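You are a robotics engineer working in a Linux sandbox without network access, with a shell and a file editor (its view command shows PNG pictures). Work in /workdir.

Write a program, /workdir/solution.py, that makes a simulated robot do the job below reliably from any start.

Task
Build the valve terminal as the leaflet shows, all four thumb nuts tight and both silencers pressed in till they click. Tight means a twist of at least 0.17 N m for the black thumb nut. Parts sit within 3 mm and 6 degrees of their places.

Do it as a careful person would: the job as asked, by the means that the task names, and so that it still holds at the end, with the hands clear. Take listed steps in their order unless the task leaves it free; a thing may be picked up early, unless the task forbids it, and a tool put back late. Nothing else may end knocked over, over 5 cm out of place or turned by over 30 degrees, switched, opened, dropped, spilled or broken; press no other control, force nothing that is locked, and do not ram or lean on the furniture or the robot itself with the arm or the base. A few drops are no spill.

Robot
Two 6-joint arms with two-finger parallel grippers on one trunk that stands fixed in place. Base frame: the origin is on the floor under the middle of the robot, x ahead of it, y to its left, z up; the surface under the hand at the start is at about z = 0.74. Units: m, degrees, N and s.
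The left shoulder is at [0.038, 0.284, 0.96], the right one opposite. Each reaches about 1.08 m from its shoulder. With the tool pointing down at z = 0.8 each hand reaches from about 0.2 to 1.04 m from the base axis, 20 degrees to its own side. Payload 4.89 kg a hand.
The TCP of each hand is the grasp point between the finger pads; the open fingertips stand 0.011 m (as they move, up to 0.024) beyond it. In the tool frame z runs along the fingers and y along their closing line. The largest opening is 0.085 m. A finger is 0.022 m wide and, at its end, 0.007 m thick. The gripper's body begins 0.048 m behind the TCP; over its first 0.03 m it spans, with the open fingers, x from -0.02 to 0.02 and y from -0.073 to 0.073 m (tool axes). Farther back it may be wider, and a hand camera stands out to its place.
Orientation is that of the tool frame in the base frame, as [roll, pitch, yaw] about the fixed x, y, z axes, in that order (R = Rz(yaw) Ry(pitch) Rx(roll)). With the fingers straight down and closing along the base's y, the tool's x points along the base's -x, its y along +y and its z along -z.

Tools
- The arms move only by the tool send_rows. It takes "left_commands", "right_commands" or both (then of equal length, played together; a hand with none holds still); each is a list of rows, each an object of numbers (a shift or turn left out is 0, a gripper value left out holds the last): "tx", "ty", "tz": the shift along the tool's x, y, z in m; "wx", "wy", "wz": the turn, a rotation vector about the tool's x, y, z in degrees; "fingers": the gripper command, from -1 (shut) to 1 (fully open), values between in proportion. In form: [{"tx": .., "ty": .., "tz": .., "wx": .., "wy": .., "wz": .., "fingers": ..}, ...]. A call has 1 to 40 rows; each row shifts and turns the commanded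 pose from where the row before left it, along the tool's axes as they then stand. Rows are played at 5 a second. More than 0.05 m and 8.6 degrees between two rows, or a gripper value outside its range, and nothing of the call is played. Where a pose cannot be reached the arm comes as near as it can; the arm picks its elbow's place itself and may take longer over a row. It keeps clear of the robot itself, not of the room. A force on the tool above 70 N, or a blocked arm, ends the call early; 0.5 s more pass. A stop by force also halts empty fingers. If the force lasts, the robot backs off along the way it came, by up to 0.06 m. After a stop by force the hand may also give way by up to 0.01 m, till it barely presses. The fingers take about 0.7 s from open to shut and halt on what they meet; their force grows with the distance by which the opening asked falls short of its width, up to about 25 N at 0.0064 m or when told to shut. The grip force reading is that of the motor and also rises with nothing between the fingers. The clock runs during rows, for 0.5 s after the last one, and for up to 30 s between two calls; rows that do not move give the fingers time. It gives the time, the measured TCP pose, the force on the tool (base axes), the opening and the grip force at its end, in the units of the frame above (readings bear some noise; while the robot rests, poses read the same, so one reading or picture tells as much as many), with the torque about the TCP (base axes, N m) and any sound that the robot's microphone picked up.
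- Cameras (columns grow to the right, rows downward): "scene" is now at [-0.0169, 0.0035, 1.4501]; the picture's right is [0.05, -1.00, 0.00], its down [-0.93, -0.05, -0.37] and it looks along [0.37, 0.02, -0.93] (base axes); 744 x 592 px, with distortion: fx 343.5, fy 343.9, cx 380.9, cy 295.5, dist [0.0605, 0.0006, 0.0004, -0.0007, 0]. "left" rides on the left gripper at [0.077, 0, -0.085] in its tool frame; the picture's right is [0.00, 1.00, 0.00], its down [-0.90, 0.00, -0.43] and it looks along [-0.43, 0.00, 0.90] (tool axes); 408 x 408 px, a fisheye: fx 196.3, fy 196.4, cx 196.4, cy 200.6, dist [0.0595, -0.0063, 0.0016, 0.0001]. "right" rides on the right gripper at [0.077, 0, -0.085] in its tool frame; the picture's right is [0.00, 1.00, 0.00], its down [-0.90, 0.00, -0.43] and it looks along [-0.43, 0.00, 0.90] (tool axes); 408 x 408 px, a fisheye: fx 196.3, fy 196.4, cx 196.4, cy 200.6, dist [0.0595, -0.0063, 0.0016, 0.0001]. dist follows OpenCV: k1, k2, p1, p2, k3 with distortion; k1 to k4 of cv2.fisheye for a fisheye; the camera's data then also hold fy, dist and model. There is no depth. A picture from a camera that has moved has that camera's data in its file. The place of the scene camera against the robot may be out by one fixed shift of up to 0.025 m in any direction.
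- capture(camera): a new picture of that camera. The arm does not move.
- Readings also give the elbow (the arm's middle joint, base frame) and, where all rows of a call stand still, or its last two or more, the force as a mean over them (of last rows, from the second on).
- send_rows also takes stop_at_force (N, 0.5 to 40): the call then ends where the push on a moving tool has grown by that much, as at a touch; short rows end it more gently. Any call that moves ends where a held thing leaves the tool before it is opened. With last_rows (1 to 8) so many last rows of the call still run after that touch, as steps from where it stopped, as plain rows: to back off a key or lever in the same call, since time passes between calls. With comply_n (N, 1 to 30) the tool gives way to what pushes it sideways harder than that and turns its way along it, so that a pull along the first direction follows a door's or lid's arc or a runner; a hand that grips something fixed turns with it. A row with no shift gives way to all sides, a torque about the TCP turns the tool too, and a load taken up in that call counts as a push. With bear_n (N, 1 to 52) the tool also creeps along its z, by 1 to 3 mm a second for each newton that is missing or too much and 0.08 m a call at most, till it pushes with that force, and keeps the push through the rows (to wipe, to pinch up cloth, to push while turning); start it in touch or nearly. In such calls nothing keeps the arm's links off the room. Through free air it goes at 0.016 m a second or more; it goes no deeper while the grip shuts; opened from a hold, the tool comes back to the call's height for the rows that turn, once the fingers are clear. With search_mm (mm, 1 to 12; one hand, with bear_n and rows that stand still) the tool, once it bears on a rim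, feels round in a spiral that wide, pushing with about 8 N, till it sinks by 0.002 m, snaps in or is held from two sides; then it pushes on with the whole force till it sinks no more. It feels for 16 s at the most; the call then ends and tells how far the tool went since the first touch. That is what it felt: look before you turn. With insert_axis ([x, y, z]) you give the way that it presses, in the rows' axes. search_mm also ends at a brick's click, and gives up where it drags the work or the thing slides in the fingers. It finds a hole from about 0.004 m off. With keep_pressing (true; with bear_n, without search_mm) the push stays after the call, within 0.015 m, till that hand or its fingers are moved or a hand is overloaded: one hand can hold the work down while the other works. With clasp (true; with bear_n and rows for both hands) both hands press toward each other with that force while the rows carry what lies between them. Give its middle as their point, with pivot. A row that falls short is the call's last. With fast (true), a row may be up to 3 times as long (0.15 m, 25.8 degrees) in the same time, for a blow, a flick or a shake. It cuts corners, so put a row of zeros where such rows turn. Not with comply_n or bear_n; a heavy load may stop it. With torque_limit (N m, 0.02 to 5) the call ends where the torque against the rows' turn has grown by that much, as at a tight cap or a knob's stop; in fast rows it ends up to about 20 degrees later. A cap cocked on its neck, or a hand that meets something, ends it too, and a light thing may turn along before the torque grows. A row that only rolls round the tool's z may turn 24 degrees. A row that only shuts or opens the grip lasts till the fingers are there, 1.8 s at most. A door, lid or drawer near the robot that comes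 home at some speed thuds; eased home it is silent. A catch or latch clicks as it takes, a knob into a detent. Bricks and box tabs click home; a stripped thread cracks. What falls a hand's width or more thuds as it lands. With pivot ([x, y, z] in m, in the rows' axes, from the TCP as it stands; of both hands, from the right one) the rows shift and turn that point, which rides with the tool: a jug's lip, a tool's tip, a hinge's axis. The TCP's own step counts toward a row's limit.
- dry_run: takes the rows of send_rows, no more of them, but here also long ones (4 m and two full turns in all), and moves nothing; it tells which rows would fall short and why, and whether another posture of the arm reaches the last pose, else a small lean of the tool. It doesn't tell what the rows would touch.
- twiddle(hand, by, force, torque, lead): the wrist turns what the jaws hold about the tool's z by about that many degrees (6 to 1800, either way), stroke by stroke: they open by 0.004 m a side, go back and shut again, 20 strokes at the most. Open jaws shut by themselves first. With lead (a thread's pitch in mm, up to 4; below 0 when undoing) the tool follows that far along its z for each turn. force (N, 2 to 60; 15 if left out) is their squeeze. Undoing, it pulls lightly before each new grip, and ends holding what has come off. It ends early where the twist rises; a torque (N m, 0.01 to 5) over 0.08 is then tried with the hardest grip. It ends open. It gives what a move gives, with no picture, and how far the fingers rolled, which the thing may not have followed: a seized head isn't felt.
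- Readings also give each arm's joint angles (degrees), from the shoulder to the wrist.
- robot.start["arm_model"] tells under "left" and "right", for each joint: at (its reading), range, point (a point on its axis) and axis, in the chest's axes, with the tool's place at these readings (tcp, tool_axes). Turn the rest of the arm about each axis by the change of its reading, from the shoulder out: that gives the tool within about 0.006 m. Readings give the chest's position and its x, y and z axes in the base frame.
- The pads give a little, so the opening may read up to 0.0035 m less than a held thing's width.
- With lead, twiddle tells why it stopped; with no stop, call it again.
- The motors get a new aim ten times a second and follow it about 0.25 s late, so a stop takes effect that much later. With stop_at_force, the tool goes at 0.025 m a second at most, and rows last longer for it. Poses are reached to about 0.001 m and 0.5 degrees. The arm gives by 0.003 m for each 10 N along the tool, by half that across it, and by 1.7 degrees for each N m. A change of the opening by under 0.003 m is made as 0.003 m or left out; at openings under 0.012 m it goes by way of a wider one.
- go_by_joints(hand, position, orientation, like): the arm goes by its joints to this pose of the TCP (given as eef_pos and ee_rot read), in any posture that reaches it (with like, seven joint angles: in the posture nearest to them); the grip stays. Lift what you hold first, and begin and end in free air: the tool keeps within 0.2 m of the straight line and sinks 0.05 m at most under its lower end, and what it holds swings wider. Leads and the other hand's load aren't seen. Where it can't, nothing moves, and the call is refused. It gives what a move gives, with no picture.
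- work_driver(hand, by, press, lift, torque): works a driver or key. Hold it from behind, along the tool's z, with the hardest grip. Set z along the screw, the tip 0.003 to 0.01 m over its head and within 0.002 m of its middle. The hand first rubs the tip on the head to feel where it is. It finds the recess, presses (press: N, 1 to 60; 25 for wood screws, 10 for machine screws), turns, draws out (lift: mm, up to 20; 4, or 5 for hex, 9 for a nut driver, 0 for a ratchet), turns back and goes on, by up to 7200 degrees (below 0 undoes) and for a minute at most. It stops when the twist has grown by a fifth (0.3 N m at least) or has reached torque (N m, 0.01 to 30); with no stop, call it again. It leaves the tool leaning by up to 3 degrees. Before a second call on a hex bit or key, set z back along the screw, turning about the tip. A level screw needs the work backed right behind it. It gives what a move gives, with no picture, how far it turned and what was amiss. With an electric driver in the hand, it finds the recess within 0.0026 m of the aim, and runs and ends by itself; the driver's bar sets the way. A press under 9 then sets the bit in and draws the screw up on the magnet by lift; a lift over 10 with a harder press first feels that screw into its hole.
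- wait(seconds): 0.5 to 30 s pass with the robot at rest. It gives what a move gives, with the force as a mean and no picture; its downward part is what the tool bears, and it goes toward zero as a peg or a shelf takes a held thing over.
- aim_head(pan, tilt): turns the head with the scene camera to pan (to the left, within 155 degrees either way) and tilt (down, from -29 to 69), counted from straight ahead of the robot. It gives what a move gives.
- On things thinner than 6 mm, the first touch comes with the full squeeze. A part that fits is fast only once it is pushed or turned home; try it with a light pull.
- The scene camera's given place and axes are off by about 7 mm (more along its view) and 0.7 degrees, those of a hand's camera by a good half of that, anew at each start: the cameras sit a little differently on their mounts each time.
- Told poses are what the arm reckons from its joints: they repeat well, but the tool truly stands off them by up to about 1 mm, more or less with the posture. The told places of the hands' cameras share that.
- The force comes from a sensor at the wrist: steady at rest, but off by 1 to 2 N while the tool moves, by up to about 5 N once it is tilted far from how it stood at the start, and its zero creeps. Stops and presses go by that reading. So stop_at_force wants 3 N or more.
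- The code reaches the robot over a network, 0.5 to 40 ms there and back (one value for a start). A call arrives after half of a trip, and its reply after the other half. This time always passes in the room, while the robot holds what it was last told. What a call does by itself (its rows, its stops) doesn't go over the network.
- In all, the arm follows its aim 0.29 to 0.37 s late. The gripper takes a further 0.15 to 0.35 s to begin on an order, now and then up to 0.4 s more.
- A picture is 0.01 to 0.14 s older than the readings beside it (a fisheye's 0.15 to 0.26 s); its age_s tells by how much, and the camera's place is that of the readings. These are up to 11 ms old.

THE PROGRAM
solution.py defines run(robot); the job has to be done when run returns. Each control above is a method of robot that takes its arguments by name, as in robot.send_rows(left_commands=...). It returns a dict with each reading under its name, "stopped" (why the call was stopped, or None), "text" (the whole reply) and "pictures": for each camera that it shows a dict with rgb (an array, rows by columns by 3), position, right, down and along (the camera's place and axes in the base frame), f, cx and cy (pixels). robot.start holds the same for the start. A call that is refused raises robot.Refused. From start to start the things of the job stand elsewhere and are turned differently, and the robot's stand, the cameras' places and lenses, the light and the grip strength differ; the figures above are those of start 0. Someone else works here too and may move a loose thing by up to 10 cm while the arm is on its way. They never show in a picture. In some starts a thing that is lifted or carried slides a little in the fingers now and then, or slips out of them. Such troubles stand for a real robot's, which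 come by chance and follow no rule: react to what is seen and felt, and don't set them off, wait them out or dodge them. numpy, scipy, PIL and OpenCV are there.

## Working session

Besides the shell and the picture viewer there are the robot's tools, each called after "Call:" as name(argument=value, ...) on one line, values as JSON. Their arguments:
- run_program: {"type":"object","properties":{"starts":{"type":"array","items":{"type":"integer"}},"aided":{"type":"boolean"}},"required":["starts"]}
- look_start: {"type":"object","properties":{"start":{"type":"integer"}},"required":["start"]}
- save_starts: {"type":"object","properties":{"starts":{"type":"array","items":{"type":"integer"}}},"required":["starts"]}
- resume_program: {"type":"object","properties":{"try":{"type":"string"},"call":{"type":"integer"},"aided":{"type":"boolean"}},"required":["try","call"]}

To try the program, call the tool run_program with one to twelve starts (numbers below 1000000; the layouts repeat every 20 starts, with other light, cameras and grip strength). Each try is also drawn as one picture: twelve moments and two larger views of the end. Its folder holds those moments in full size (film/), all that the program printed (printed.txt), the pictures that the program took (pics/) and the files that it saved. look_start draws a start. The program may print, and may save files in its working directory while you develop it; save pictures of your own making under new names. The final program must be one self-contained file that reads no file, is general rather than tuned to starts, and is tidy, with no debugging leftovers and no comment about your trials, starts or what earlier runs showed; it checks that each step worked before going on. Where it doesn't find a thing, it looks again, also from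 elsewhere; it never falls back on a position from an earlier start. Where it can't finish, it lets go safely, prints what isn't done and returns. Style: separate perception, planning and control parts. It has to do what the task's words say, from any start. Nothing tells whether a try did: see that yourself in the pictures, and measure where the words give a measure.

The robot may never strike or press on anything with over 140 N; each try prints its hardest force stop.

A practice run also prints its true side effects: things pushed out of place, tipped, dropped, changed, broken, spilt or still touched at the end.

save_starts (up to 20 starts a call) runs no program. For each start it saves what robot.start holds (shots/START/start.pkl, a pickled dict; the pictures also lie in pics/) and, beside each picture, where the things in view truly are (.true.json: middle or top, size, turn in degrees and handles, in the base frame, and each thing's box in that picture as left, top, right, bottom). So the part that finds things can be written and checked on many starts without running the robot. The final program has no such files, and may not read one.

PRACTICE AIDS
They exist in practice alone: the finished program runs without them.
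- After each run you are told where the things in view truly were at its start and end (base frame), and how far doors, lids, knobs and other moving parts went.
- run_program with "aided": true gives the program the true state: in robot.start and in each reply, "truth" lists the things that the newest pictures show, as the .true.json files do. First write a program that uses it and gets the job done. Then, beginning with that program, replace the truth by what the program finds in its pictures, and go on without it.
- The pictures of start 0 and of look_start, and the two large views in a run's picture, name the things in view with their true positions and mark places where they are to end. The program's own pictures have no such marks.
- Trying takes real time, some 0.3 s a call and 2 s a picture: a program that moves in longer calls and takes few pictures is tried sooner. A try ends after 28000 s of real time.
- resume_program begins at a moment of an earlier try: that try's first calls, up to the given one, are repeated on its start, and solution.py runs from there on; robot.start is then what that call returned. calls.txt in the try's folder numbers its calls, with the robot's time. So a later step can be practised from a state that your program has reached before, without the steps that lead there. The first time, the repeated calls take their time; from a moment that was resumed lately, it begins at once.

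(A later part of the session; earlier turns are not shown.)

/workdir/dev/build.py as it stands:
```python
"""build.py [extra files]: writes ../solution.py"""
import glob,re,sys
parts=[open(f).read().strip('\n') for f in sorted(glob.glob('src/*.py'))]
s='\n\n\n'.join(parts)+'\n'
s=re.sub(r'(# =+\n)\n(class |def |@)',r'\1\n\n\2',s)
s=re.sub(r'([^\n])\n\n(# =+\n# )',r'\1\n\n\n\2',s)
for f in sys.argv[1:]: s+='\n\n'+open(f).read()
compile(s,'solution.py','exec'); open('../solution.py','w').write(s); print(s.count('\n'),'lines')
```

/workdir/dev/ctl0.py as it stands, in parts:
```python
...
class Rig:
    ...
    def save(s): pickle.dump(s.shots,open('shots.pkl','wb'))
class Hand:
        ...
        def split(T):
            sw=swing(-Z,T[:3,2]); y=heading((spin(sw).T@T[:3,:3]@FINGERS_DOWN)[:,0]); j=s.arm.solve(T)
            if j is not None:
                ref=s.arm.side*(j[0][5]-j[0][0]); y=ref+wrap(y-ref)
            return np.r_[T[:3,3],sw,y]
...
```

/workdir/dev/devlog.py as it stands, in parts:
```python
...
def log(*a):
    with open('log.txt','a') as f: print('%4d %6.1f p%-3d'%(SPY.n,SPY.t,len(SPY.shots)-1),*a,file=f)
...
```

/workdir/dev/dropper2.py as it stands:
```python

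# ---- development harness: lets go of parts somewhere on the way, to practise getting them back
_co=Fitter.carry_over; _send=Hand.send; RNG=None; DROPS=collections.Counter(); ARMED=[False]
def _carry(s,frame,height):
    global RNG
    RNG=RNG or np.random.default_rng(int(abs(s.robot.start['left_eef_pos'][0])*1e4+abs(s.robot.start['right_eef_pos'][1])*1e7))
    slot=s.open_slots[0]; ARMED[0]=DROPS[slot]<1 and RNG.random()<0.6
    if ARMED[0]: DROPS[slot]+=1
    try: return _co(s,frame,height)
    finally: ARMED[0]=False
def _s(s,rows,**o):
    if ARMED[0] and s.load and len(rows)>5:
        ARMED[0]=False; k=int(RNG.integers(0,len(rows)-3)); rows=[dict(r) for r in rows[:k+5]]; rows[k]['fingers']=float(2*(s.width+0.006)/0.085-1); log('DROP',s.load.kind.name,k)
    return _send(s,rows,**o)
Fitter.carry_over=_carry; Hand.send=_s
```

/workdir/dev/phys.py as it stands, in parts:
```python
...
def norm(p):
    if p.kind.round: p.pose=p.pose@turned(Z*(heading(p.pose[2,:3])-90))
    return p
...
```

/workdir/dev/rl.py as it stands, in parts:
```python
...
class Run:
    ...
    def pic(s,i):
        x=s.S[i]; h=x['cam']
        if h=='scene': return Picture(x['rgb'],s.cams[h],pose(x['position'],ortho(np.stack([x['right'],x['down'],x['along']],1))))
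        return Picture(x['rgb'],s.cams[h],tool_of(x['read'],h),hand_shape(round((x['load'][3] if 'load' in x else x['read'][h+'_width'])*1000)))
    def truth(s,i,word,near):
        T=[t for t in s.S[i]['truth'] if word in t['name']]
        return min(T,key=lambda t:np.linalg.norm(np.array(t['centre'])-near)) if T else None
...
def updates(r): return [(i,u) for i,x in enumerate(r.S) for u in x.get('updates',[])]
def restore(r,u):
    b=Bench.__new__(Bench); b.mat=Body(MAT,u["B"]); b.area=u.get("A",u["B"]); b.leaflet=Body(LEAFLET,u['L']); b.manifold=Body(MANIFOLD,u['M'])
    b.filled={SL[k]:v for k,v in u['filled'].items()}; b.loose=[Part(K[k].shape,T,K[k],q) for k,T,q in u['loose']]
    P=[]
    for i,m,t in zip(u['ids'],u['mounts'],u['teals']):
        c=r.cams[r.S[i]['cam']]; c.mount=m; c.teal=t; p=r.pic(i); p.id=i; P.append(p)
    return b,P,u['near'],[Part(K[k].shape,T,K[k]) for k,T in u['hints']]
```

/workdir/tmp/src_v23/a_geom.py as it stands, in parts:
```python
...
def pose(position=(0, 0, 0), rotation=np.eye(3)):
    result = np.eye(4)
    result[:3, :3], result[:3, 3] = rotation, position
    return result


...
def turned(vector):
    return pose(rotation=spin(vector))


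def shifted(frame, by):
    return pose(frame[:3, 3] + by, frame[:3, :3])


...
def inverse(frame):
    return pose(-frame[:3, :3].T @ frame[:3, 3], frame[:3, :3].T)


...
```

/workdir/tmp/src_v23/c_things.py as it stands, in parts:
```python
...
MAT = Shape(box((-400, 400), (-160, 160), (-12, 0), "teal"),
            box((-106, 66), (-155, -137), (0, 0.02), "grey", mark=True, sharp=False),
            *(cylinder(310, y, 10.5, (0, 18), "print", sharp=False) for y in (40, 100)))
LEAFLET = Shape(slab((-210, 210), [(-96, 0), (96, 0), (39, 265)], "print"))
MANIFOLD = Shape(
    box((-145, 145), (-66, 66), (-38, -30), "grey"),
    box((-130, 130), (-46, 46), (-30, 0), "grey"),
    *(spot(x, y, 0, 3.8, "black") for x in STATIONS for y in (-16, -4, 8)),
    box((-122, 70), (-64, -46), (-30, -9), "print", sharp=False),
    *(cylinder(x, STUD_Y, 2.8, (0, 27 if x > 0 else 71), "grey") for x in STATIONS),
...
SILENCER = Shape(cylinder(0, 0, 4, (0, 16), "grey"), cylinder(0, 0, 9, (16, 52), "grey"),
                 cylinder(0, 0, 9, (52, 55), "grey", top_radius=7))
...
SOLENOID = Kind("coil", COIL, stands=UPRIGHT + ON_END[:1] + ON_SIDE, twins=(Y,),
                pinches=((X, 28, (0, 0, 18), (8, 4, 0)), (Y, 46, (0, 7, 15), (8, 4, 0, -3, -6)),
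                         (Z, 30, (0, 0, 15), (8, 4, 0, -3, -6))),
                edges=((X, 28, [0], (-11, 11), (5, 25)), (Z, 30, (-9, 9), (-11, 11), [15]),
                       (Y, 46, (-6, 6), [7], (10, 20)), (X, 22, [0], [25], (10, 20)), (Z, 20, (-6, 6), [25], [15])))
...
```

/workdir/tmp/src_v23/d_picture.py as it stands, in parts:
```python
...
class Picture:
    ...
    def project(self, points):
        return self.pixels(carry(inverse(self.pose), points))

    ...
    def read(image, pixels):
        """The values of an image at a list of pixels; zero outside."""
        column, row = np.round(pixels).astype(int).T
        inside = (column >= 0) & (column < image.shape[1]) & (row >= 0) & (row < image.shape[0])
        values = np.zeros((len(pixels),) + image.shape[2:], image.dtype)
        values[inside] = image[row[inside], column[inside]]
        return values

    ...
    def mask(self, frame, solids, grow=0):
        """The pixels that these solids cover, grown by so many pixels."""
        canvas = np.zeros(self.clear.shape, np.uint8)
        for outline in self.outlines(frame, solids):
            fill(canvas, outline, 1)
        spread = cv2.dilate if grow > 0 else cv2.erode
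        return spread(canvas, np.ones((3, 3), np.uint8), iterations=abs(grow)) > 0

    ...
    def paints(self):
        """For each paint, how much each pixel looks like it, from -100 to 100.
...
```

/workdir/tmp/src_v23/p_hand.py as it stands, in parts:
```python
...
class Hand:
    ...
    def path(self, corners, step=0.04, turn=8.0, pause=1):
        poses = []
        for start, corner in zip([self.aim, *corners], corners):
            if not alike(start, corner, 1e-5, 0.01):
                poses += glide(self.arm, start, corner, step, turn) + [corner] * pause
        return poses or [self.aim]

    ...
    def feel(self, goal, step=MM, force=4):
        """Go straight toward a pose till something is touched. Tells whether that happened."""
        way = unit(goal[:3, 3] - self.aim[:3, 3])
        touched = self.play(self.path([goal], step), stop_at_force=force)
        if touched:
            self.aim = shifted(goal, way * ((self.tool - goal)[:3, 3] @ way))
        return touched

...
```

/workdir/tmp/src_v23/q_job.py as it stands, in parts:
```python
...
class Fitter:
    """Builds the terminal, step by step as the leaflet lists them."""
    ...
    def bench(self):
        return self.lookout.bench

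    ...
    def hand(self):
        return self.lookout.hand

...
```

```bash
cd /workdir/dev; cat > twister.py <<'E'

# ---- development harness: swings a coil round its stud before letting go
_sh=Fitter.slide_home; TWISTED=set()
def _slide(s,slot,tool):
    _sh(s,slot,tool)
    if slot.kind is SOLENOID and slot not in TWISTED and RNG.random()<0.45:
        TWISTED.add(slot); a=float(RNG.choice([-1,1])*RNG.uniform(6,18)); pivot=s.bench.manifold.pose@pose(slot.foot)
        log('TWIST',round(a)); s.hand.feel(shifted(pivot@turned(Z*a)@inverse(pivot)@s.hand.aim,Z*0.002),force=8); s.hand.aim=s.hand.tool
Fitter.slide_home=_slide
E
sed -i 's/RNG.random()<0.6/RNG.random()<0.45/' dropper2.py; python build.py devlog.py dropper2.py twister.py; cp -r src ../tmp/src_v24
```

```text
2327 lines
```

Call:
run_program(starts=[141,142,144,146,149,151,156,157], aided=true)

```text
start 141: the program ran to its end; ended at 2268 s after 1448 calls; force stops 0; side effects: vt green was dropped, not set down; vt coil1 was dropped, not set down; vt coil2 was dropped, not set down; vt coil0 was dropped, not set down; picture: runs/030_start141/film.png
truly, at the start (base frame, m): valve manifold middle [0.52, 0.049, 0.806], turned 96.0 degrees; blue valve middle [0.656, 0.231, 0.774], turned 141.0 degrees; solenoid coil middle [0.522, 0.401, 0.767], turned -25.0 degrees; green valve middle [0.671, -0.032, 0.774], turned 60.0 degrees; solenoid coil middle [0.615, 0.39, 0.767], turned -120.0 degrees; orange valve middle [0.63, 0.479, 0.772], turned -10.0 degrees; solenoid coil middle [0.396, 0.191, 0.767], turned 28.0 degrees; red blanking plate middle [0.664, -0.321, 0.76], turned -12.0 degrees; black thumb nut middle [0.559, -0.26, 0.759], turned -105.0 degrees; black thumb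 nut middle [0.396, -0.032, 0.759], turned -149.0 degrees; black thumb nut middle [0.59, -0.192, 0.759], turned -157.0 degrees; black thumb nut middle [0.438, -0.258, 0.759], turned 144.0 degrees; white silencer middle [0.465, -0.201, 0.779], turned 4.0 degrees; white silencer middle [0.687, 0.046, 0.779], turned -78.0 degrees; valve terminal leaflet middle [0.83, 0.185, 0.873], turned -91.0 degrees; valve terminal board middle [0.542, 0.063, 0.755], turned -88.0 degrees
truly, at the end (base frame, m): valve manifold middle [0.521, 0.049, 0.806], turned 96.0 degrees; blue valve middle [0.533, -0.054, 0.812], turned 95.0 degrees; solenoid coil middle [0.495, -0.006, 0.835], turned 96.0 degrees; green valve middle [0.527, -0.003, 0.812], turned 97.0 degrees; solenoid coil middle [0.49, 0.046, 0.835], turned 97.0 degrees; orange valve middle [0.521, 0.049, 0.812], turned 96.0 degrees; solenoid coil middle [0.502, -0.058, 0.835], turned 96.0 degrees; red blanking plate middle [0.515, 0.101, 0.798], turned 96.0 degrees; black thumb nut middle [0.497, 0.046, 0.857], turned -141.0 degrees; black thumb nut middle [0.491, 0.098, 0.813], turned -159.0 degrees; black thumb nut middle [0.508, -0.057, 0.857], turned -179.0 degrees; black thumb nut middle [0.503, -0.006, 0.857], turned 121.0 degrees; white silencer middle [0.533, 0.161, 0.82], turned 9.0 degrees; white silencer middle [0.484, 0.155, 0.82], turned -79.0 degrees
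green valve: the green valve slipped out of the fingers
coil on the blue valve: the coil does not sit at its place
coil on the blue valve: the coil slipped out of the fingers
coil on the orange valve: the coil slipped out of the fingers
thumb nut on the red plate: the thumb nut slipped out of the fingers
thumb nut on the green valve: the coil on the green valve has been turned
coil on the green valve: the coil slipped out of the fingers
The valve terminal is built.

start 142: the program ran to its end; ended at 3416 s after 2344 calls; force stops 0; side effects: vt green was dropped, not set down; vt coil2 was dropped, not set down; vt coil0 was dropped, not set down; picture: runs/030_start142/film.png
truly, at the start (base frame, m): valve manifold middle [0.437, -0.14, 0.806], turned -89.0 degrees; blue valve middle [0.451, 0.136, 0.774], turned -84.0 degrees; solenoid coil middle [0.242, -0.149, 0.767], turned -135.0 degrees; green valve middle [0.333, 0.192, 0.774], turned -87.0 degrees; solenoid coil middle [0.242, 0.152, 0.767], turned -39.0 degrees; orange valve middle [0.472, 0.243, 0.774], turned -22.0 degrees; solenoid coil middle [0.54, 0.186, 0.767], turned -97.0 degrees; red blanking plate middle [0.416, -0.371, 0.76], turned -46.0 degrees; black thumb nut middle [0.244, -0.068, 0.759], turned -5.0 degrees; black thumb nut middle [0.311, -0.167, 0.759], turned 163.0 degrees; black thumb nut middle [0.539, -0.281, 0.759], turned 76.0 degrees; black thumb nut middle [0.259, -0.24, 0.759], turned 80.0 degrees; white silencer middle [0.53, -0.158, 0.779], turned -50.0 degrees; white silencer middle [0.488, -0.547, 0.767], turned -143.0 degrees; valve terminal leaflet middle [0.672, -0.186, 0.873], turned -91.0 degrees
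truly, at the end (base frame, m): valve manifold middle [0.438, -0.139, 0.806], turned -89.0 degrees; blue valve middle [0.435, -0.036, 0.812], turned -89.0 degrees; solenoid coil middle [0.468, -0.087, 0.835], turned -89.0 degrees; green valve middle [0.436, -0.088, 0.812], turned -90.0 degrees; solenoid coil middle [0.469, -0.139, 0.835], turned -89.0 degrees; orange valve middle [0.437, -0.139, 0.812], turned -89.0 degrees; solenoid coil middle [0.467, -0.036, 0.835], turned -89.0 degrees; red blanking plate middle [0.44, -0.191, 0.798], turned -89.0 degrees; black thumb nut middle [0.46, -0.035, 0.857], turned -31.0 degrees; black thumb nut middle [0.462, -0.139, 0.857], turned -51.0 degrees; black thumb nut middle [0.463, -0.191, 0.813], turned 53.0 degrees; black thumb nut middle [0.461, -0.087, 0.857], turned 68.0 degrees; white silencer middle [0.576, -0.186, 0.765], turned -82.0 degrees; white silencer middle [0.465, -0.249, 0.82], turned -131.0 degrees
blue valve: the blue valve is no longer where it was seen
green valve: the green valve slipped out of the fingers
green valve: the green valve is no longer where it was seen
red plate: the red plate slipped out of the fingers
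coil on the green valve: the coil does not sit at its place
coil on the green valve: the coil slipped out of the fingers
coil on the green valve: the coil slipped out of the fingers
coil on the orange valve: the coil slipped out of the fingers
thumb nut on the blue valve: the coil on the blue valve has been turned
coil on the blue valve: the coil slipped out of the fingers
thumb nut on the green valve: the thumb nut slipped out of the fingers
thumb nut on the orange valve: the thumb nut slipped out of the fingers
silencer 1: the silencer slipped out of the fingers
Stopping: no silencer can be found
Not done: silencer 2

start 144: the program ran to its end; ended at 2822 s after 1776 calls; force stops 0; side effects: none; picture: runs/030_start144/film.png
truly, at the start (base frame, m): valve manifold middle [0.583, 0.08, 0.806], turned -90.0 degrees; blue valve middle [0.473, 0.285, 0.774], turned 71.0 degrees; solenoid coil middle [0.483, 0.503, 0.754], turned -38.0 degrees; green valve middle [0.465, 0.069, 0.774], turned 178.0 degrees; solenoid coil middle [0.723, 0.24, 0.754], turned -87.0 degrees; orange valve middle [0.661, 0.465, 0.774], turned -69.0 degrees; solenoid coil middle [0.397, 0.208, 0.767], turned -163.0 degrees; red blanking plate middle [0.522, -0.253, 0.76], turned 3.0 degrees; black thumb nut middle [0.703, 0.064, 0.75], turned -65.0 degrees; black thumb nut middle [0.447, -0.232, 0.759], turned -123.0 degrees; black thumb nut middle [0.394, 0.031, 0.759], turned 122.0 degrees; black thumb nut middle [0.445, 0.143, 0.759], turned 93.0 degrees; white silencer middle [0.415, -0.184, 0.779], turned -141.0 degrees; white silencer middle [0.397, -0.135, 0.779], turned -161.0 degrees; valve terminal board middle [0.533, 0.08, 0.755], turned -90.0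 degrees; valve terminal leaflet middle [0.88, 0.179, 0.873], turned -93.0 degrees
truly, at the end (base frame, m): valve manifold middle [0.583, 0.08, 0.806], turned -90.0 degrees; blue valve middle [0.583, 0.184, 0.812], turned -90.0 degrees; solenoid coil middle [0.615, 0.079, 0.835], turned -91.0 degrees; green valve middle [0.584, 0.132, 0.812], turned -92.0 degrees; solenoid coil middle [0.614, 0.184, 0.835], turned -90.0 degrees; orange valve middle [0.583, 0.08, 0.812], turned -89.0 degrees; solenoid coil middle [0.614, 0.131, 0.835], turned -92.0 degrees; red blanking plate middle [0.584, 0.027, 0.798], turned -90.0 degrees; black thumb nut middle [0.607, 0.028, 0.813], turned -125.0 degrees; black thumb nut middle [0.607, 0.08, 0.857], turned -124.0 degrees; black thumb nut middle [0.607, 0.132, 0.857], turned 107.0 degrees; black thumb nut middle [0.607, 0.184, 0.857], turned 70.0 degrees; white silencer middle [0.558, -0.03, 0.82], turned -134.0 degrees; white silencer middle [0.608, -0.03, 0.82], turned -160.0 degrees
red plate: the red plate slipped out of the fingers
coil on the blue valve: the coil slipped out of the fingers
coil on the orange valve: the coil slipped out of the fingers
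coil on the orange valve: the coil did not come between the fingers
coil on the orange valve: the coil did not come between the fingers
coil on the orange valve: the coil did not come between the fingers
coil on the orange valve: the coil did not come between the fingers
coil on the orange valve: the coil is no longer where it was seen
coil on the orange valve: the coil did not come between the fingers
coil on the orange valve: the coil is no longer where it was seen
thumb nut on the orange valve: the thumb nut slipped out of the fingers
thumb nut on the orange valve: the thumb nut is no longer where it was seen
The valve terminal is built.

start 146: the program ran to its end; ended at 3283 s after 2250 calls; force stops 0; side effects: none; picture: runs/030_start146/film.png
truly, at the start (base frame, m): valve manifold middle [0.482, 0.031, 0.806], turned -89.0 degrees; blue valve middle [0.632, 0.339, 0.753], turned -158.0 degrees; solenoid coil middle [0.287, 0.301, 0.767], turned 23.0 degrees; green valve middle [0.435, 0.237, 0.774], turned 77.0 degrees; solenoid coil middle [0.364, 0.451, 0.76], turned -33.0 degrees; orange valve middle [0.462, 0.299, 0.774], turned -91.0 degrees; solenoid coil middle [0.295, 0.187, 0.767], turned 153.0 degrees; red blanking plate middle [0.335, 0.027, 0.76], turned 18.0 degrees; black thumb nut middle [0.324, -0.346, 0.759], turned 118.0 degrees; black thumb nut middle [0.558, -0.227, 0.759], turned 123.0 degrees; black thumb nut middle [0.493, -0.316, 0.759], turned -175.0 degrees; black thumb nut middle [0.603, -0.1, 0.752], turned -63.0 degrees; white silencer middle [0.329, -0.09, 0.779], turned 27.0 degrees; white silencer middle [0.413, -0.407, 0.749], turned -4.0 degrees; valve terminal leaflet middle [0.772,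 0.012, 0.873], turned -86.0 degrees; valve terminal board middle [0.432, 0.031, 0.755], turned -89.0 degrees
truly, at the end (base frame, m): valve manifold middle [0.482, 0.031, 0.806], turned -89.0 degrees; blue valve middle [0.482, 0.135, 0.812], turned -89.0 degrees; solenoid coil middle [0.513, 0.082, 0.835], turned -89.0 degrees; green valve middle [0.482, 0.083, 0.812], turned -89.0 degrees; solenoid coil middle [0.514, 0.03, 0.835], turned -89.0 degrees; orange valve middle [0.483, 0.031, 0.812], turned -90.0 degrees; solenoid coil middle [0.513, 0.135, 0.835], turned -90.0 degrees; red blanking plate middle [0.482, -0.021, 0.798], turned -89.0 degrees; black thumb nut middle [0.506, 0.031, 0.857], turned -1.0 degrees; black thumb nut middle [0.505, 0.135, 0.857], turned 98.0 degrees; black thumb nut middle [0.506, 0.083, 0.857], turned 165.0 degrees; black thumb nut middle [0.507, -0.021, 0.813], turned -94.0 degrees; white silencer middle [0.288, 0.015, 0.761], turned 148.0 degrees; white silencer middle [0.508, -0.079, 0.82], turned 168.0 degrees
blue valve: the blue valve slipped out of the fingers
green valve: the green valve slipped out of the fingers
red plate: the red plate slipped out of the fingers
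coil on the blue valve: the coil slipped out of the fingers
coil on the orange valve: the coil slipped out of the fingers
thumb nut on the red plate: the thumb nut slipped out of the fingers
thumb nut on the blue valve: the thumb nut slipped out of the fingers
thumb nut on the orange valve: the thumb nut has moved
thumb nut on the orange valve: the thumb nut is no longer where it was seen
thumb nut on the orange valve: the thumb nut slipped out of the fingers
silencer 1: the silencer slipped out of the fingers
Stopping: no silencer can be found
Not done: silencer 2

start 149: the program ran to its end; ended at 3430 s after 2368 calls; force stops 0; side effects: none; picture: runs/030_start149/film.png
truly, at the start (base frame, m): valve manifold middle [0.49, -0.023, 0.805], turned 178.0 degrees; blue valve middle [0.552, 0.121, 0.774], turned 103.0 degrees; solenoid coil middle [0.498, 0.275, 0.767], turned 61.0 degrees; green valve middle [0.443, 0.164, 0.774], turned 81.0 degrees; solenoid coil middle [0.297, 0.019, 0.767], turned 119.0 degrees; orange valve middle [0.311, 0.373, 0.774], turned 14.0 degrees; solenoid coil middle [0.572, 0.465, 0.754], turned -45.0 degrees; red blanking plate middle [0.605, -0.238, 0.758], turned -66.0 degrees; black thumb nut middle [0.386, 0.112, 0.759], turned 47.0 degrees; black thumb nut middle [0.398, -0.183, 0.759], turned -141.0 degrees; black thumb nut middle [0.392, -0.382, 0.75], turned -1.0 degrees; black thumb nut middle [0.483, -0.354, 0.759], turned 27.0 degrees; white silencer middle [0.281, -0.191, 0.779], turned -149.0 degrees; white silencer middle [0.334, -0.303, 0.779], turned 39.0 degrees; valve terminal leaflet middle [0.789, -0.027, 0.873], turned -86.0 degrees; valve terminal board middle [0.433, 0.03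, 0.755], turned -90.0 degrees
truly, at the end (base frame, m): valve manifold middle [0.489, -0.023, 0.805], turned 178.0 degrees; blue valve middle [0.593, -0.027, 0.81], turned 176.0 degrees; solenoid coil middle [0.54, -0.056, 0.833], turned 178.0 degrees; green valve middle [0.541, -0.025, 0.81], turned 178.0 degrees; solenoid coil middle [0.592, -0.058, 0.833], turned 178.0 degrees; orange valve middle [0.49, -0.023, 0.811], turned 179.0 degrees; solenoid coil middle [0.489, -0.055, 0.834], turned 178.0 degrees; red blanking plate middle [0.437, -0.021, 0.797], turned 178.0 degrees; black thumb nut middle [0.541, -0.049, 0.856], turned -158.0 degrees; black thumb nut middle [0.437, -0.045, 0.813], turned -151.0 degrees; black thumb nut middle [0.524, -0.664, 0.753], turned -72.0 degrees; black thumb nut middle [0.593, -0.051, 0.855], turned 4.0 degrees; white silencer middle [0.28, -0.191, 0.779], turned -149.0 degrees; white silencer middle [0.333, -0.303, 0.779], turned 39.0 degrees
green valve: the green valve slipped out of the fingers
coil on the blue valve: the coil does not sit at its place
coil on the blue valve: the coil slipped out of the fingers
coil on the green valve: the coil does not sit at its place
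coil on the green valve: the coil slipped out of the fingers
coil on the green valve: the coil slipped out of the fingers
coil on the orange valve: the coil slipped out of the fingers
coil on the orange valve: the coil does not sit at its place
thumb nut on the red plate: the thumb nut slipped out of the fingers
thumb nut on the blue valve: the thumb nut slipped out of the fingers
thumb nut on the green valve: the thumb nut slipped out of the fingers
Stopping: no thumb nut can be found
Not done: thumb nut on the orange valve, silencer 1, silencer 2

start 151: the program ran to its end; ended at 3543 s after 2279 calls; force stops 0; side effects: none; picture: runs/030_start151/film.png
truly, at the start (base frame, m): valve manifold middle [0.662, 0.078, 0.806], turned 84.0 degrees; blue valve middle [0.58, 0.333, 0.774], turned -22.0 degrees; solenoid coil middle [0.553, 0.141, 0.767], turned -174.0 degrees; green valve middle [0.466, 0.278, 0.774], turned 74.0 degrees; solenoid coil middle [0.642, 0.501, 0.767], turned 71.0 degrees; orange valve middle [0.723, 0.435, 0.774], turned 86.0 degrees; solenoid coil middle [0.467, 0.129, 0.767], turned 3.0 degrees; red blanking plate middle [0.559, -0.267, 0.76], turned -36.0 degrees; black thumb nut middle [0.704, -0.131, 0.759], turned -25.0 degrees; black thumb nut middle [0.756, -0.254, 0.752], turned -90.0 degrees; black thumb nut middle [0.727, -0.195, 0.759], turned -66.0 degrees; black thumb nut middle [0.442, -0.226, 0.759], turned 163.0 degrees; white silencer middle [0.459, -0.115, 0.779], turned -28.0 degrees; white silencer middle [0.583, -0.131, 0.779], turned -112.0 degrees; valve terminal leaflet middle [0.936, 0.199, 0.873], turned -89.0 degrees; valve terminal board middle [0.586, 0.105, 0.755], turned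 -90.0 degrees
truly, at the end (base frame, m): valve manifold middle [0.662, 0.079, 0.806], turned 84.0 degrees; blue valve middle [0.651, -0.024, 0.812], turned 84.0 degrees; solenoid coil middle [0.621, -0.022, 0.835], turned 84.0 degrees; green valve middle [0.658, 0.027, 0.812], turned 84.0 degrees; solenoid coil middle [0.631, 0.081, 0.835], turned 84.0 degrees; orange valve middle [0.663, 0.079, 0.812], turned 84.0 degrees; solenoid coil middle [0.627, 0.031, 0.835], turned 85.0 degrees; red blanking plate middle [0.668, 0.13, 0.798], turned 84.0 degrees; black thumb nut middle [0.643, 0.133, 0.813], turned -14.0 degrees; black thumb nut middle [0.633, 0.029, 0.857], turned 152.0 degrees; black thumb nut middle [0.628, -0.022, 0.857], turned -46.0 degrees; black thumb nut middle [0.638, 0.081, 0.857], turned 102.0 degrees; white silencer middle [0.645, 0.111, 0.817], turned -28.0 degrees; white silencer middle [0.648, 0.191, 0.82], turned -103.0 degrees
green valve: the green valve is no longer where it was seen
green valve: the green valve slipped out of the fingers
red plate: the red plate slipped out of the fingers
red plate: the red plate slipped out of the fingers
coil on the green valve: the coil slipped out of the fingers
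coil on the orange valve: the coil does not sit at its place
coil on the orange valve: the coil slipped out of the fingers
coil on the orange valve: the coil slipped out of the fingers
thumb nut on the blue valve: the thumb nut slipped out of the fingers
thumb nut on the green valve: the thumb nut slipped out of the fingers
thumb nut on the orange valve: the thumb nut slipped out of the fingers
silencer 1: the silencer slipped out of the fingers
silencer 2: the silencer slipped out of the fingers
Stopping: no silencer can be found
Not done: silencer 2

start 156: the program ran to its end; ended at 2208 s after 1394 calls; force stops 0; side effects: none; picture: runs/030_start156/film.png
truly, at the start (base frame, m): valve manifold middle [0.708, 0.023, 0.806], turned 89.0 degrees; blue valve middle [0.598, 0.472, 0.774], turned -149.0 degrees; solenoid coil middle [0.512, 0.439, 0.767], turned 14.0 degrees; green valve middle [0.687, 0.261, 0.774], turned -83.0 degrees; solenoid coil middle [0.707, 0.426, 0.767], turned -161.0 degrees; orange valve middle [0.555, 0.226, 0.774], turned -80.0 degrees; solenoid coil middle [0.64, 0.353, 0.767], turned 90.0 degrees; red blanking plate middle [0.533, 0.135, 0.76], turned -113.0 degrees; black thumb nut middle [0.496, -0.141, 0.759], turned -80.0 degrees; black thumb nut middle [0.7, -0.285, 0.759], turned 90.0 degrees; black thumb nut middle [0.564, -0.303, 0.759], turned -77.0 degrees; black thumb nut middle [0.595, -0.194, 0.759], turned -52.0 degrees; white silencer middle [0.492, -0.056, 0.779], turned 107.0 degrees; white silencer middle [0.705, -0.177, 0.779], turned -44.0 degrees; valve terminal board middle [0.649, 0.087, 0.755], turned -89.0 degrees
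truly, at the end (base frame, m): valve manifold middle [0.709, 0.024, 0.806], turned 89.0 degrees; blue valve middle [0.706, -0.08, 0.812], turned 89.0 degrees; solenoid coil middle [0.678, 0.025, 0.835], turned 89.0 degrees; green valve middle [0.708, -0.028, 0.812], turned 89.0 degrees; solenoid coil middle [0.677, -0.027, 0.835], turned 89.0 degrees; orange valve middle [0.709, 0.024, 0.812], turned 89.0 degrees; solenoid coil middle [0.676, -0.079, 0.835], turned 89.0 degrees; red blanking plate middle [0.709, 0.076, 0.798], turned 89.0 degrees; black thumb nut middle [0.682, -0.08, 0.857], turned -100.0 degrees; black thumb nut middle [0.683, -0.028, 0.857], turned 48.0 degrees; black thumb nut middle [0.685, 0.024, 0.857], turned -103.0 degrees; black thumb nut middle [0.686, 0.076, 0.813], turned -70.0 degrees; white silencer middle [0.686, 0.134, 0.82], turned 107.0 degrees; white silencer middle [0.736, 0.133, 0.82], turned -38.0 degrees
blue valve: the blue valve slipped out of the fingers
orange valve: the orange valve slipped out of the fingers
coil on the green valve: the coil slipped out of the fingers
thumb nut on the green valve: the thumb nut slipped out of the fingers
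The valve terminal is built.

start 157: the program ran to its end; ended at 2795 s after 1864 calls; force stops 0; side effects: none; picture: runs/030_start157/film.png
truly, at the start (base frame, m): valve manifold middle [0.595, -0.068, 0.806], turned -80.0 degrees; blue valve middle [0.559, 0.184, 0.774], turned -102.0 degrees; solenoid coil middle [0.379, 0.095, 0.767], turned 88.0 degrees; green valve middle [0.584, 0.382, 0.753], turned -75.0 degrees; solenoid coil middle [0.517, 0.12, 0.767], turned -89.0 degrees; orange valve middle [0.574, 0.28, 0.774], turned -89.0 degrees; solenoid coil middle [0.452, 0.258, 0.767], turned -37.0 degrees; red blanking plate middle [0.446, -0.247, 0.76], turned -7.0 degrees; black thumb nut middle [0.382, -0.23, 0.759], turned 12.0 degrees; black thumb nut middle [0.642, -0.298, 0.759], turned -2.0 degrees; black thumb nut middle [0.386, -0.182, 0.759], turned -179.0 degrees; black thumb nut middle [0.431, -0.089, 0.759], turned -119.0 degrees; white silencer middle [0.49, -0.422, 0.779], turned -93.0 degrees; white silencer middle [0.34, -0.264, 0.779], turned 129.0 degrees; valve terminal board middle [0.493, -0.058, 0.755], turned -92.0 degrees; valve terminal leaflet middle [0.821, -0.123, 0.873], turned -85.0 degrees
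truly, at the end (base frame, m): valve manifold middle [0.595, -0.069, 0.806], turned -80.0 degrees; blue valve middle [0.576, 0.034, 0.812], turned -81.0 degrees; solenoid coil middle [0.617, -0.012, 0.835], turned -80.0 degrees; green valve middle [0.585, -0.017, 0.812], turned -79.0 degrees; solenoid coil middle [0.608, 0.039, 0.835], turned -80.0 degrees; orange valve middle [0.595, -0.069, 0.812], turned -80.0 degrees; solenoid coil middle [0.626, -0.064, 0.835], turned -80.0 degrees; red blanking plate middle [0.604, -0.12, 0.798], turned -80.0 degrees; black thumb nut middle [0.619, -0.064, 0.857], turned 17.0 degrees; black thumb nut middle [0.601, 0.038, 0.857], turned -129.0 degrees; black thumb nut middle [0.61, -0.013, 0.857], turned 154.0 degrees; black thumb nut middle [0.628, -0.116, 0.813], turned -96.0 degrees; white silencer middle [0.639, -0.173, 0.82], turned -81.0 degrees; white silencer middle [0.59, -0.181, 0.82], turned 111.0 degrees
blue valve: the blue valve slipped out of the fingers
orange valve: the orange valve slipped out of the fingers
red plate: the red plate slipped out of the fingers
red plate: the red plate slipped out of the fingers
coil on the orange valve: the coil slipped out of the fingers
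thumb nut on the red plate: the thumb nut did not come between the fingers
thumb nut on the red plate: the thumb nut is no longer where it was seen
thumb nut on the red plate: the thumb nut slipped out of the fingers
thumb nut on the blue valve: the coil on the blue valve has been turned
coil on the blue valve: the coil slipped out of the fingers
thumb nut on the green valve: the coil on the green valve has been turned
thumb nut on the orange valve: the thumb nut slipped out of the fingers
silencer 1: the silencer slipped out of the fingers
silencer 2: the silencer slipped out of the fingers
The valve terminal is built.
```

```bash
cd /workdir/dev; cat > /tmp/c10.py <<'E'
import sys; sys.path.insert(0,'/workdir/dev')
exec(open('rl.py').read())
from PIL import Image
rows=[]
for name,word,c in (('030_start142','silencer',(0.576,-0.186,0.765)),('030_start146','silencer',(0.288,0.015,0.761)),('030_start151','silencer',(0.645,0.111,0.817)),('030_start149','nut',(0.524,-0.664,0.753))):
    r=Run(name); c=np.array(c); best=[]
    for k,x in enumerate(r.S):
        if x['cam']=='scene' or k<100: continue
        t=r.truth(k,word,c)
        if t and np.linalg.norm(np.array(t['centre'])-c)<0.01:
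            p=r.pic(k); px=p.project(c)
            if p.read(p.clear,px[None])[0]: best.append((round(float(np.linalg.norm(p.eye-c)),2),k,t['tilt']))
    best.sort(); print(name,len(best),best[:5],min(k for _,k,_ in best)); ims=[]
    for _,k,_ in (best*5)[:5]:
        p=r.pic(k); q=np.round(p.project(c)).astype(int)+80; im=np.pad(p.rgb.clip(0,255).astype(np.uint8),((80,80),(80,80),(0,0)))[q[1]-60:q[1]+60,q[0]-60:q[0]+60]
        ims.append(cv2.resize(im,None,fx=2.5,fy=2.5,interpolation=cv2.INTER_CUBIC))
    rows.append(np.hstack(ims)); del r
Image.fromarray(np.vstack(rows)).save('../tmp/a.png')
E
OMP_NUM_THREADS=1 python /tmp/c10.py
```

```text
030_start142 55 [(0.23, 269, 33), (0.23, 332, 33), (0.24, 285, 33), (0.24, 294, 33), (0.24, 312, 33)] 267
030_start146 29 [(0.24, 263, 90), (0.24, 290, 90), (0.25, 268, 90), (0.25, 311, 90), (0.26, 329, 90)] 243
030_start151 29 [(0.18, 281, 13), (0.19, 290, 13), (0.2, 301, 13), (0.21, 264, 13), (0.21, 294, 13)] 264
030_start149 26 [(0.26, 268, 90), (0.26, 344, 90), (0.27, 233, 90), (0.27, 334, 90), (0.29, 238, 90)] 231
```

View /workdir/tmp/a.png

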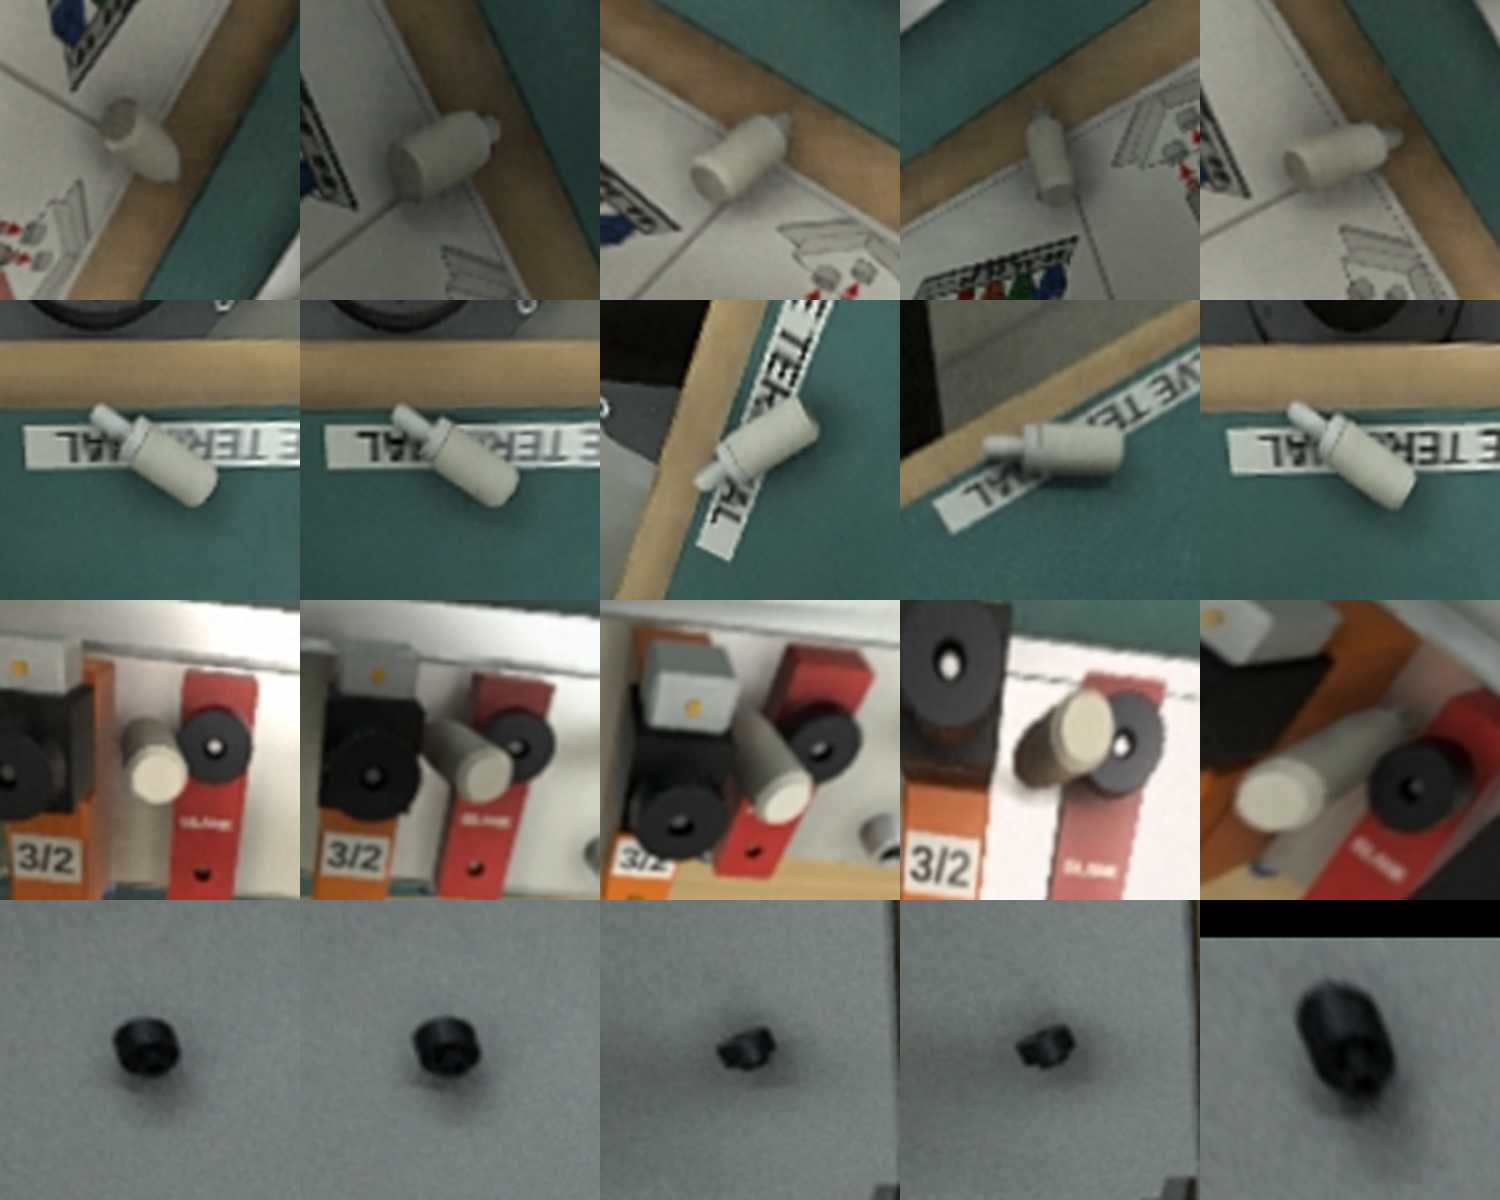

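```bash
cd /workdir/dev; cat > /tmp/c11.py <<'E'
import sys; sys.path.insert(0,'/workdir/dev')
exec(open('rl.py').read())
def chan(p):
    colour = cv2.GaussianBlur(p.rgb, (0, 0), 0.8).clip(0) / p.camera.teal * np.float32((0.63, 0.9, 0.9))
    red, green, blue = cv2.split(np.log(colour + 0.05)); return red - green, blue - green, np.log(colour.mean(axis=2) + 0.05)
q=lambda v:np.round(np.percentile(v,[10,50,90]),2) if len(v) else None
for name in sys.argv[1:]:
    r=Run(name); i,u=updates(r)[0]; b,P,near,h=restore(r,u)
    sil=[t for k in u['ids'] for t in r.S[k]['truth'] if 'silencer' in t['name'] and t['tilt']<3]; sil={tuple(np.round(t['centre'],2)):t for t in sil}.values()
    for cam in set(p.camera for p in P):
        acc=collections.defaultdict(list)
        for p in P:
            if p.camera is not cam: continue
            W,C,L=chan(p); g=(p.paints['grey']>0)&p.clear
            ms={'man':p.mask(b.manifold.pose,MANIFOLD.hull[:2],-3),'leaf':p.mask(b.leaflet.pose,LEAFLET.hull,-6),'label':p.mask(b.mat.pose,MAT.solids[1:2],-2)}
            ms['sil']=np.any([p.mask(pose(np.array(t['centre'])-Z*0.0275),SILENCER.solids[1:2],-2) for t in sil]+[0*g],axis=0)
            for k,m in ms.items():
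                m=m&(g if k!='sil' else p.clear); acc[k].append(np.c_[W[m],C[m],L[m]])
        print(name[-3:],' | '.join(f"{k} w{q(np.vstack(v)[:,0])} c{q(np.vstack(v)[:,1])}" for k,v in acc.items()).replace('  ',' '),flush=True)
E
(OMP_NUM_THREADS=1 python /tmp/c11.py 030_start141 030_start142 030_start144 030_start146 028_start123 028_start125 &  OMP_NUM_THREADS=1 python /tmp/c11.py 030_start149 030_start151 030_start156 030_start157 028_start127 028_start134; wait)
```

```text
141 man w[-0.03 -0.02 -0.01] c[-0.04 0.  0.03] | leaf w[-0.01 -0.01 -0. ] c[-0.01 0.  0.02] | label w[-0.05 -0.02 -0.01] c[-0.02 -0.  0.01] | sil w[-0.04 -0.01 0.01] c[-0.07 -0.06 -0.04]
149 man w[-0.03 0.01 0.02] c[-0.06 -0.03 0.01] | leaf w[0.01 0.02 0.06] c[-0.06 -0.02 -0.01] | label w[-0.02 0.01 0.01] c[-0.03 -0.02 -0.01] | sil w[-0.03 0.02 0.03] c[-0.1 -0.08 -0.05]
141 man w[-0.07 -0.02 -0.01] c[-0.03 0.02 0.04] | leaf w[-0.02 -0.01 0.02] c[-0.07 -0.  0.01] | label w[-0.05 -0.02 -0.01] c[-0.01 0.  0.01] | sil w[-0.05 -0.01 0.01] c[-0.12 -0.07 -0.04]
149 man w[-0.03 0.  0.04] c[-0.05 0.  0.02] | leaf w[-0.  0.01 0.03] c[-0.03 -0.02 -0.01] | label w[-0.04 -0.01 0.01] c[-0.03 -0.01 0. ] | sil w[-0.03 0.01 0.03] c[-0.15 -0.08 -0.05]
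151 man w[-0.04 -0.01 -0. ] c[-0.03 0.02 0.06] | leaf w[-0.01 0.  0.03] c[-0.08 -0.01 0.01] | label w[-0.05 -0.01 -0. ] c[-0.01 0.01 0.02] | sil w[-0.05 -0.01 0.01] c[-0.12 -0.07 -0.04]
142 man w[-0.03 -0.01 -0. ] c[-0.03 0.01 0.06] | leaf w[-0.01 -0.  0.01] c[-0.03 -0.01 0. ] | label w[-0.04 -0.02 -0.01] c[-0.02 0.  0.03] | sil w[-0.01 0.01 0.03] c[-0.12 -0.08 -0.05]
151 man w[-0.04 -0.01 -0. ] c[-0.04 -0.02 0.04] | leaf w[-0.01 0.  0.01] c[-0.02 -0.  0. ] | label w[-0.04 -0.01 -0.01] c[-0.02 -0.01 0. ] | sil w[-0.04 -0.01 0.01] c[-0.09 -0.07 -0.05]
142 man w[-0.01 0.01 0.02] c[-0.03 0.01 0.06] | leaf w[0.01 0.02 0.06] c[-0.04 0.  0.01] | label w[-0.02 0.01 0.02] c[-0.01 0.01 0.03] | sil w[0.01 0.04 0.06] c[-0.09 -0.06 -0.02]
156 man w[-0.03 -0.02 -0. ] c[-0.05 0.02 0.07] | leaf w[-0.01 -0.  0.04] c[-0.08 0.  0.02] | label w[-0.04 -0.01 0.01] c[-0.  0.01 0.03] | sil w[-0.03 0.  0.03] c[-0.14 -0.08 -0.04]
144 man w[-0.03 -0.  0.01] c[-0.03 0.01 0.02] | leaf w[-0.  0.01 0.05] c[-0.08 -0.01 0. ] | label w[-0.04 -0.01 -0. ] c[-0.01 0.  0.02] | sil w[-0.03 -0.  0.02] c[-0.1 -0.07 -0.05]
156 man w[-0.02 -0.  0.01] c[-0.04 -0.01 0.04] | leaf w[-0.  0.01 0.02] c[-0.01 0.  0.02] | label w[-0.03 0.  0.02] c[-0.02 -0.01 0.01] | sil w[-0.03 0.01 0.03] c[-0.1 -0.06 -0.03]
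144 man w[-0.02 0.01 0.03] c[-0.04 -0.  0.02] | leaf w[0.01 0.03 0.03] c[-0.02 -0.  0.01] | label w[-0.02 0.  0.02] c[-0.02 -0.01 0. ] | sil w[-0.03 0.01 0.03] c[-0.08 -0.07 -0.04]
157 man w[-0.04 -0.01 0.04] c[-0.05 -0.02 0.01] | leaf w[-0.01 0.  0.05] c[-0.09 -0.02 -0.01] | label w[-0.04 -0.01 0. ] c[-0.04 -0.02 -0.01] | sil w[-0.06 0.  0.02] c[-0.09 -0.07 -0.05]
146 man w[-0.02 0.01 0.06] c[-0.05 -0.  0.04] | leaf w[0.01 0.02 0.04] c[-0.03 -0.01 0. ] | label w[-0.02 0.01 0.02] c[-0.02 -0.01 -0. ] | sil w[-0.03 0.01 0.03] c[-0.08 -0.06 -0.04]
157 man w[-0.03 0.01 0.02] c[-0.04 -0.  0.02] | leaf w[0.  0.01 0.03] c[-0.02 -0.01 0. ] | label w[-0.03 0.  0.01] c[-0.02 -0.01 0.01] | sil w[-0.02 0.01 0.03] c[-0.12 -0.07 -0.04]
146 man w[-0.02 0.01 0.07] c[-0.03 0.02 0.04] | leaf w[0.01 0.02 0.04] c[-0.02 -0.01 0.01] | label w[-0.01 0.01 0.02] c[-0.01 0.  0.01] | sil w[-0.06 -0.  0.03] c[-0.1 -0.07 -0.04]
127 man w[-0.03 0.  0.02] c[-0.04 0.01 0.03] | leaf w[0.  0.01 0.03] c[-0.03 -0.02 -0.01] | label w[-0.01 0.  0.01] c[-0.01 0.01 0.04] | sil w[-0.03 0.01 0.03] c[-0.13 -0.08 -0.05]
127 man w[-0.01 0.01 0.02] c[-0.05 -0.01 0.03] | leaf w[0.01 0.02 0.04] c[-0.03 -0.01 -0. ] | label w[-0.01 0.01 0.02] c[-0.03 -0.  0.02] | sil w[-0.01 0.01 0.03] c[-0.08 -0.06 -0.04]
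123 man w[-0.04 -0.01 -0. ] c[-0.04 -0.  0.09] | leaf w[-0.01 0.  0.06] c[-0.1 -0.  0.01] | label w[-0.05 -0.02 -0.01] c[-0.02 -0.01 0.01] | sil w[-0.04 0.  0.02] c[-0.1 -0.07 -0.04]
123 man w[-0.02 -0.  0.01] c[-0.03 0.03 0.11] | leaf w[-0.  0.01 0.03] c[-0.03 -0.  0.02] | label w[-0.03 -0.  0.01] c[-0.01 0.01 0.03] | sil w[-0.02 0.02 0.04] c[-0.13 -0.07 -0.04]
134 man w[-0.02 0.01 0.02] c[-0.05 -0.01 0.03] | leaf w[0.01 0.02 0.03] c[-0.03 -0.  0.01] | label w[-0.02 0.01 0.02] c[-0.01 0.  0.01] | sil w[-0.01 0.02 0.03] c[-0.08 -0.06 -0.03]
125 man w[-0.02 -0.  0.01] c[-0.05 -0.01 0.03] | leaf w[-0.  0.01 0.05] c[-0.06 -0.02 -0.01] | label w[-0.06 -0.01 0.01] c[-0.04 -0.02 -0. ] | sil w[-0.04 -0.  0.02] c[-0.1 -0.08 -0.06]
134 man w[-0.03 0.  0.04] c[-0.03 0.02 0.07] | leaf w[0.01 0.02 0.03] c[-0.03 -0.  0.01] | label w[-0.02 -0.  0.01] c[-0.  0.01 0.02] | sil w[-0.05 0.01 0.03] c[-0.11 -0.06 -0.03]
125 man w[-0.03 -0.  0.01] c[-0.03 0.01 0.04] | leaf w[-0.  0.01 0.02] c[-0.03 -0.01 0. ] | label w[-0.03 -0.01 0. ] c[-0.01 -0.  0.01] | sil w[-0.03 0.01 0.03] c[-0.11 -0.07 -0.05]
```

```bash
cd /workdir/dev; cat > /tmp/c12.py <<'E'
import sys; sys.path.insert(0,'/workdir/dev')
exec(open('rl.py').read())
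from PIL import Image
def chan(p,s):
    colour = cv2.GaussianBlur(p.rgb, (0, 0), s).clip(0) / p.camera.teal * np.float32((0.63, 0.9, 0.9))
    red, green, blue = cv2.split(np.log(colour + 0.05)); return red - green, blue - green, np.log(colour.mean(axis=2) + 0.05)
rows=[]
for name,c,ks in (('030_start142',(0.576,-0.186,0.765),(269,332,285)),('030_start146',(0.288,0.015,0.761),(263,268,311)),('030_start151',(0.645,0.111,0.817),(281,290,264,))):
    r=Run(name); ims=[]; c=np.array(c)
    for k in ks:
        p=r.pic(k); W,C,L=chan(p,1.2); q=np.round(p.project(c)).astype(int)+100; crop=lambda im:np.pad(im,((100,100),(100,100),(0,0)))[q[1]-100:q[1]+100,q[0]-100:q[0]+100]
        g=p.paints['grey']>0; cream=g&(C+0.5*W<-0.035)&(abs(W)<0.07)
        v=p.rgb.clip(0,255).astype(np.uint8).copy(); m=v//2; m[cream]=(255,255,0)
        ims+= [crop(v),crop(m)]
    rows.append(cv2.resize(np.hstack(ims),None,fx=1.5,fy=1.5)); del r
Image.fromarray(np.vstack(rows)).save('../tmp/a.png')
E
OMP_NUM_THREADS=1 python /tmp/c12.py
```

```text
(no output)
```

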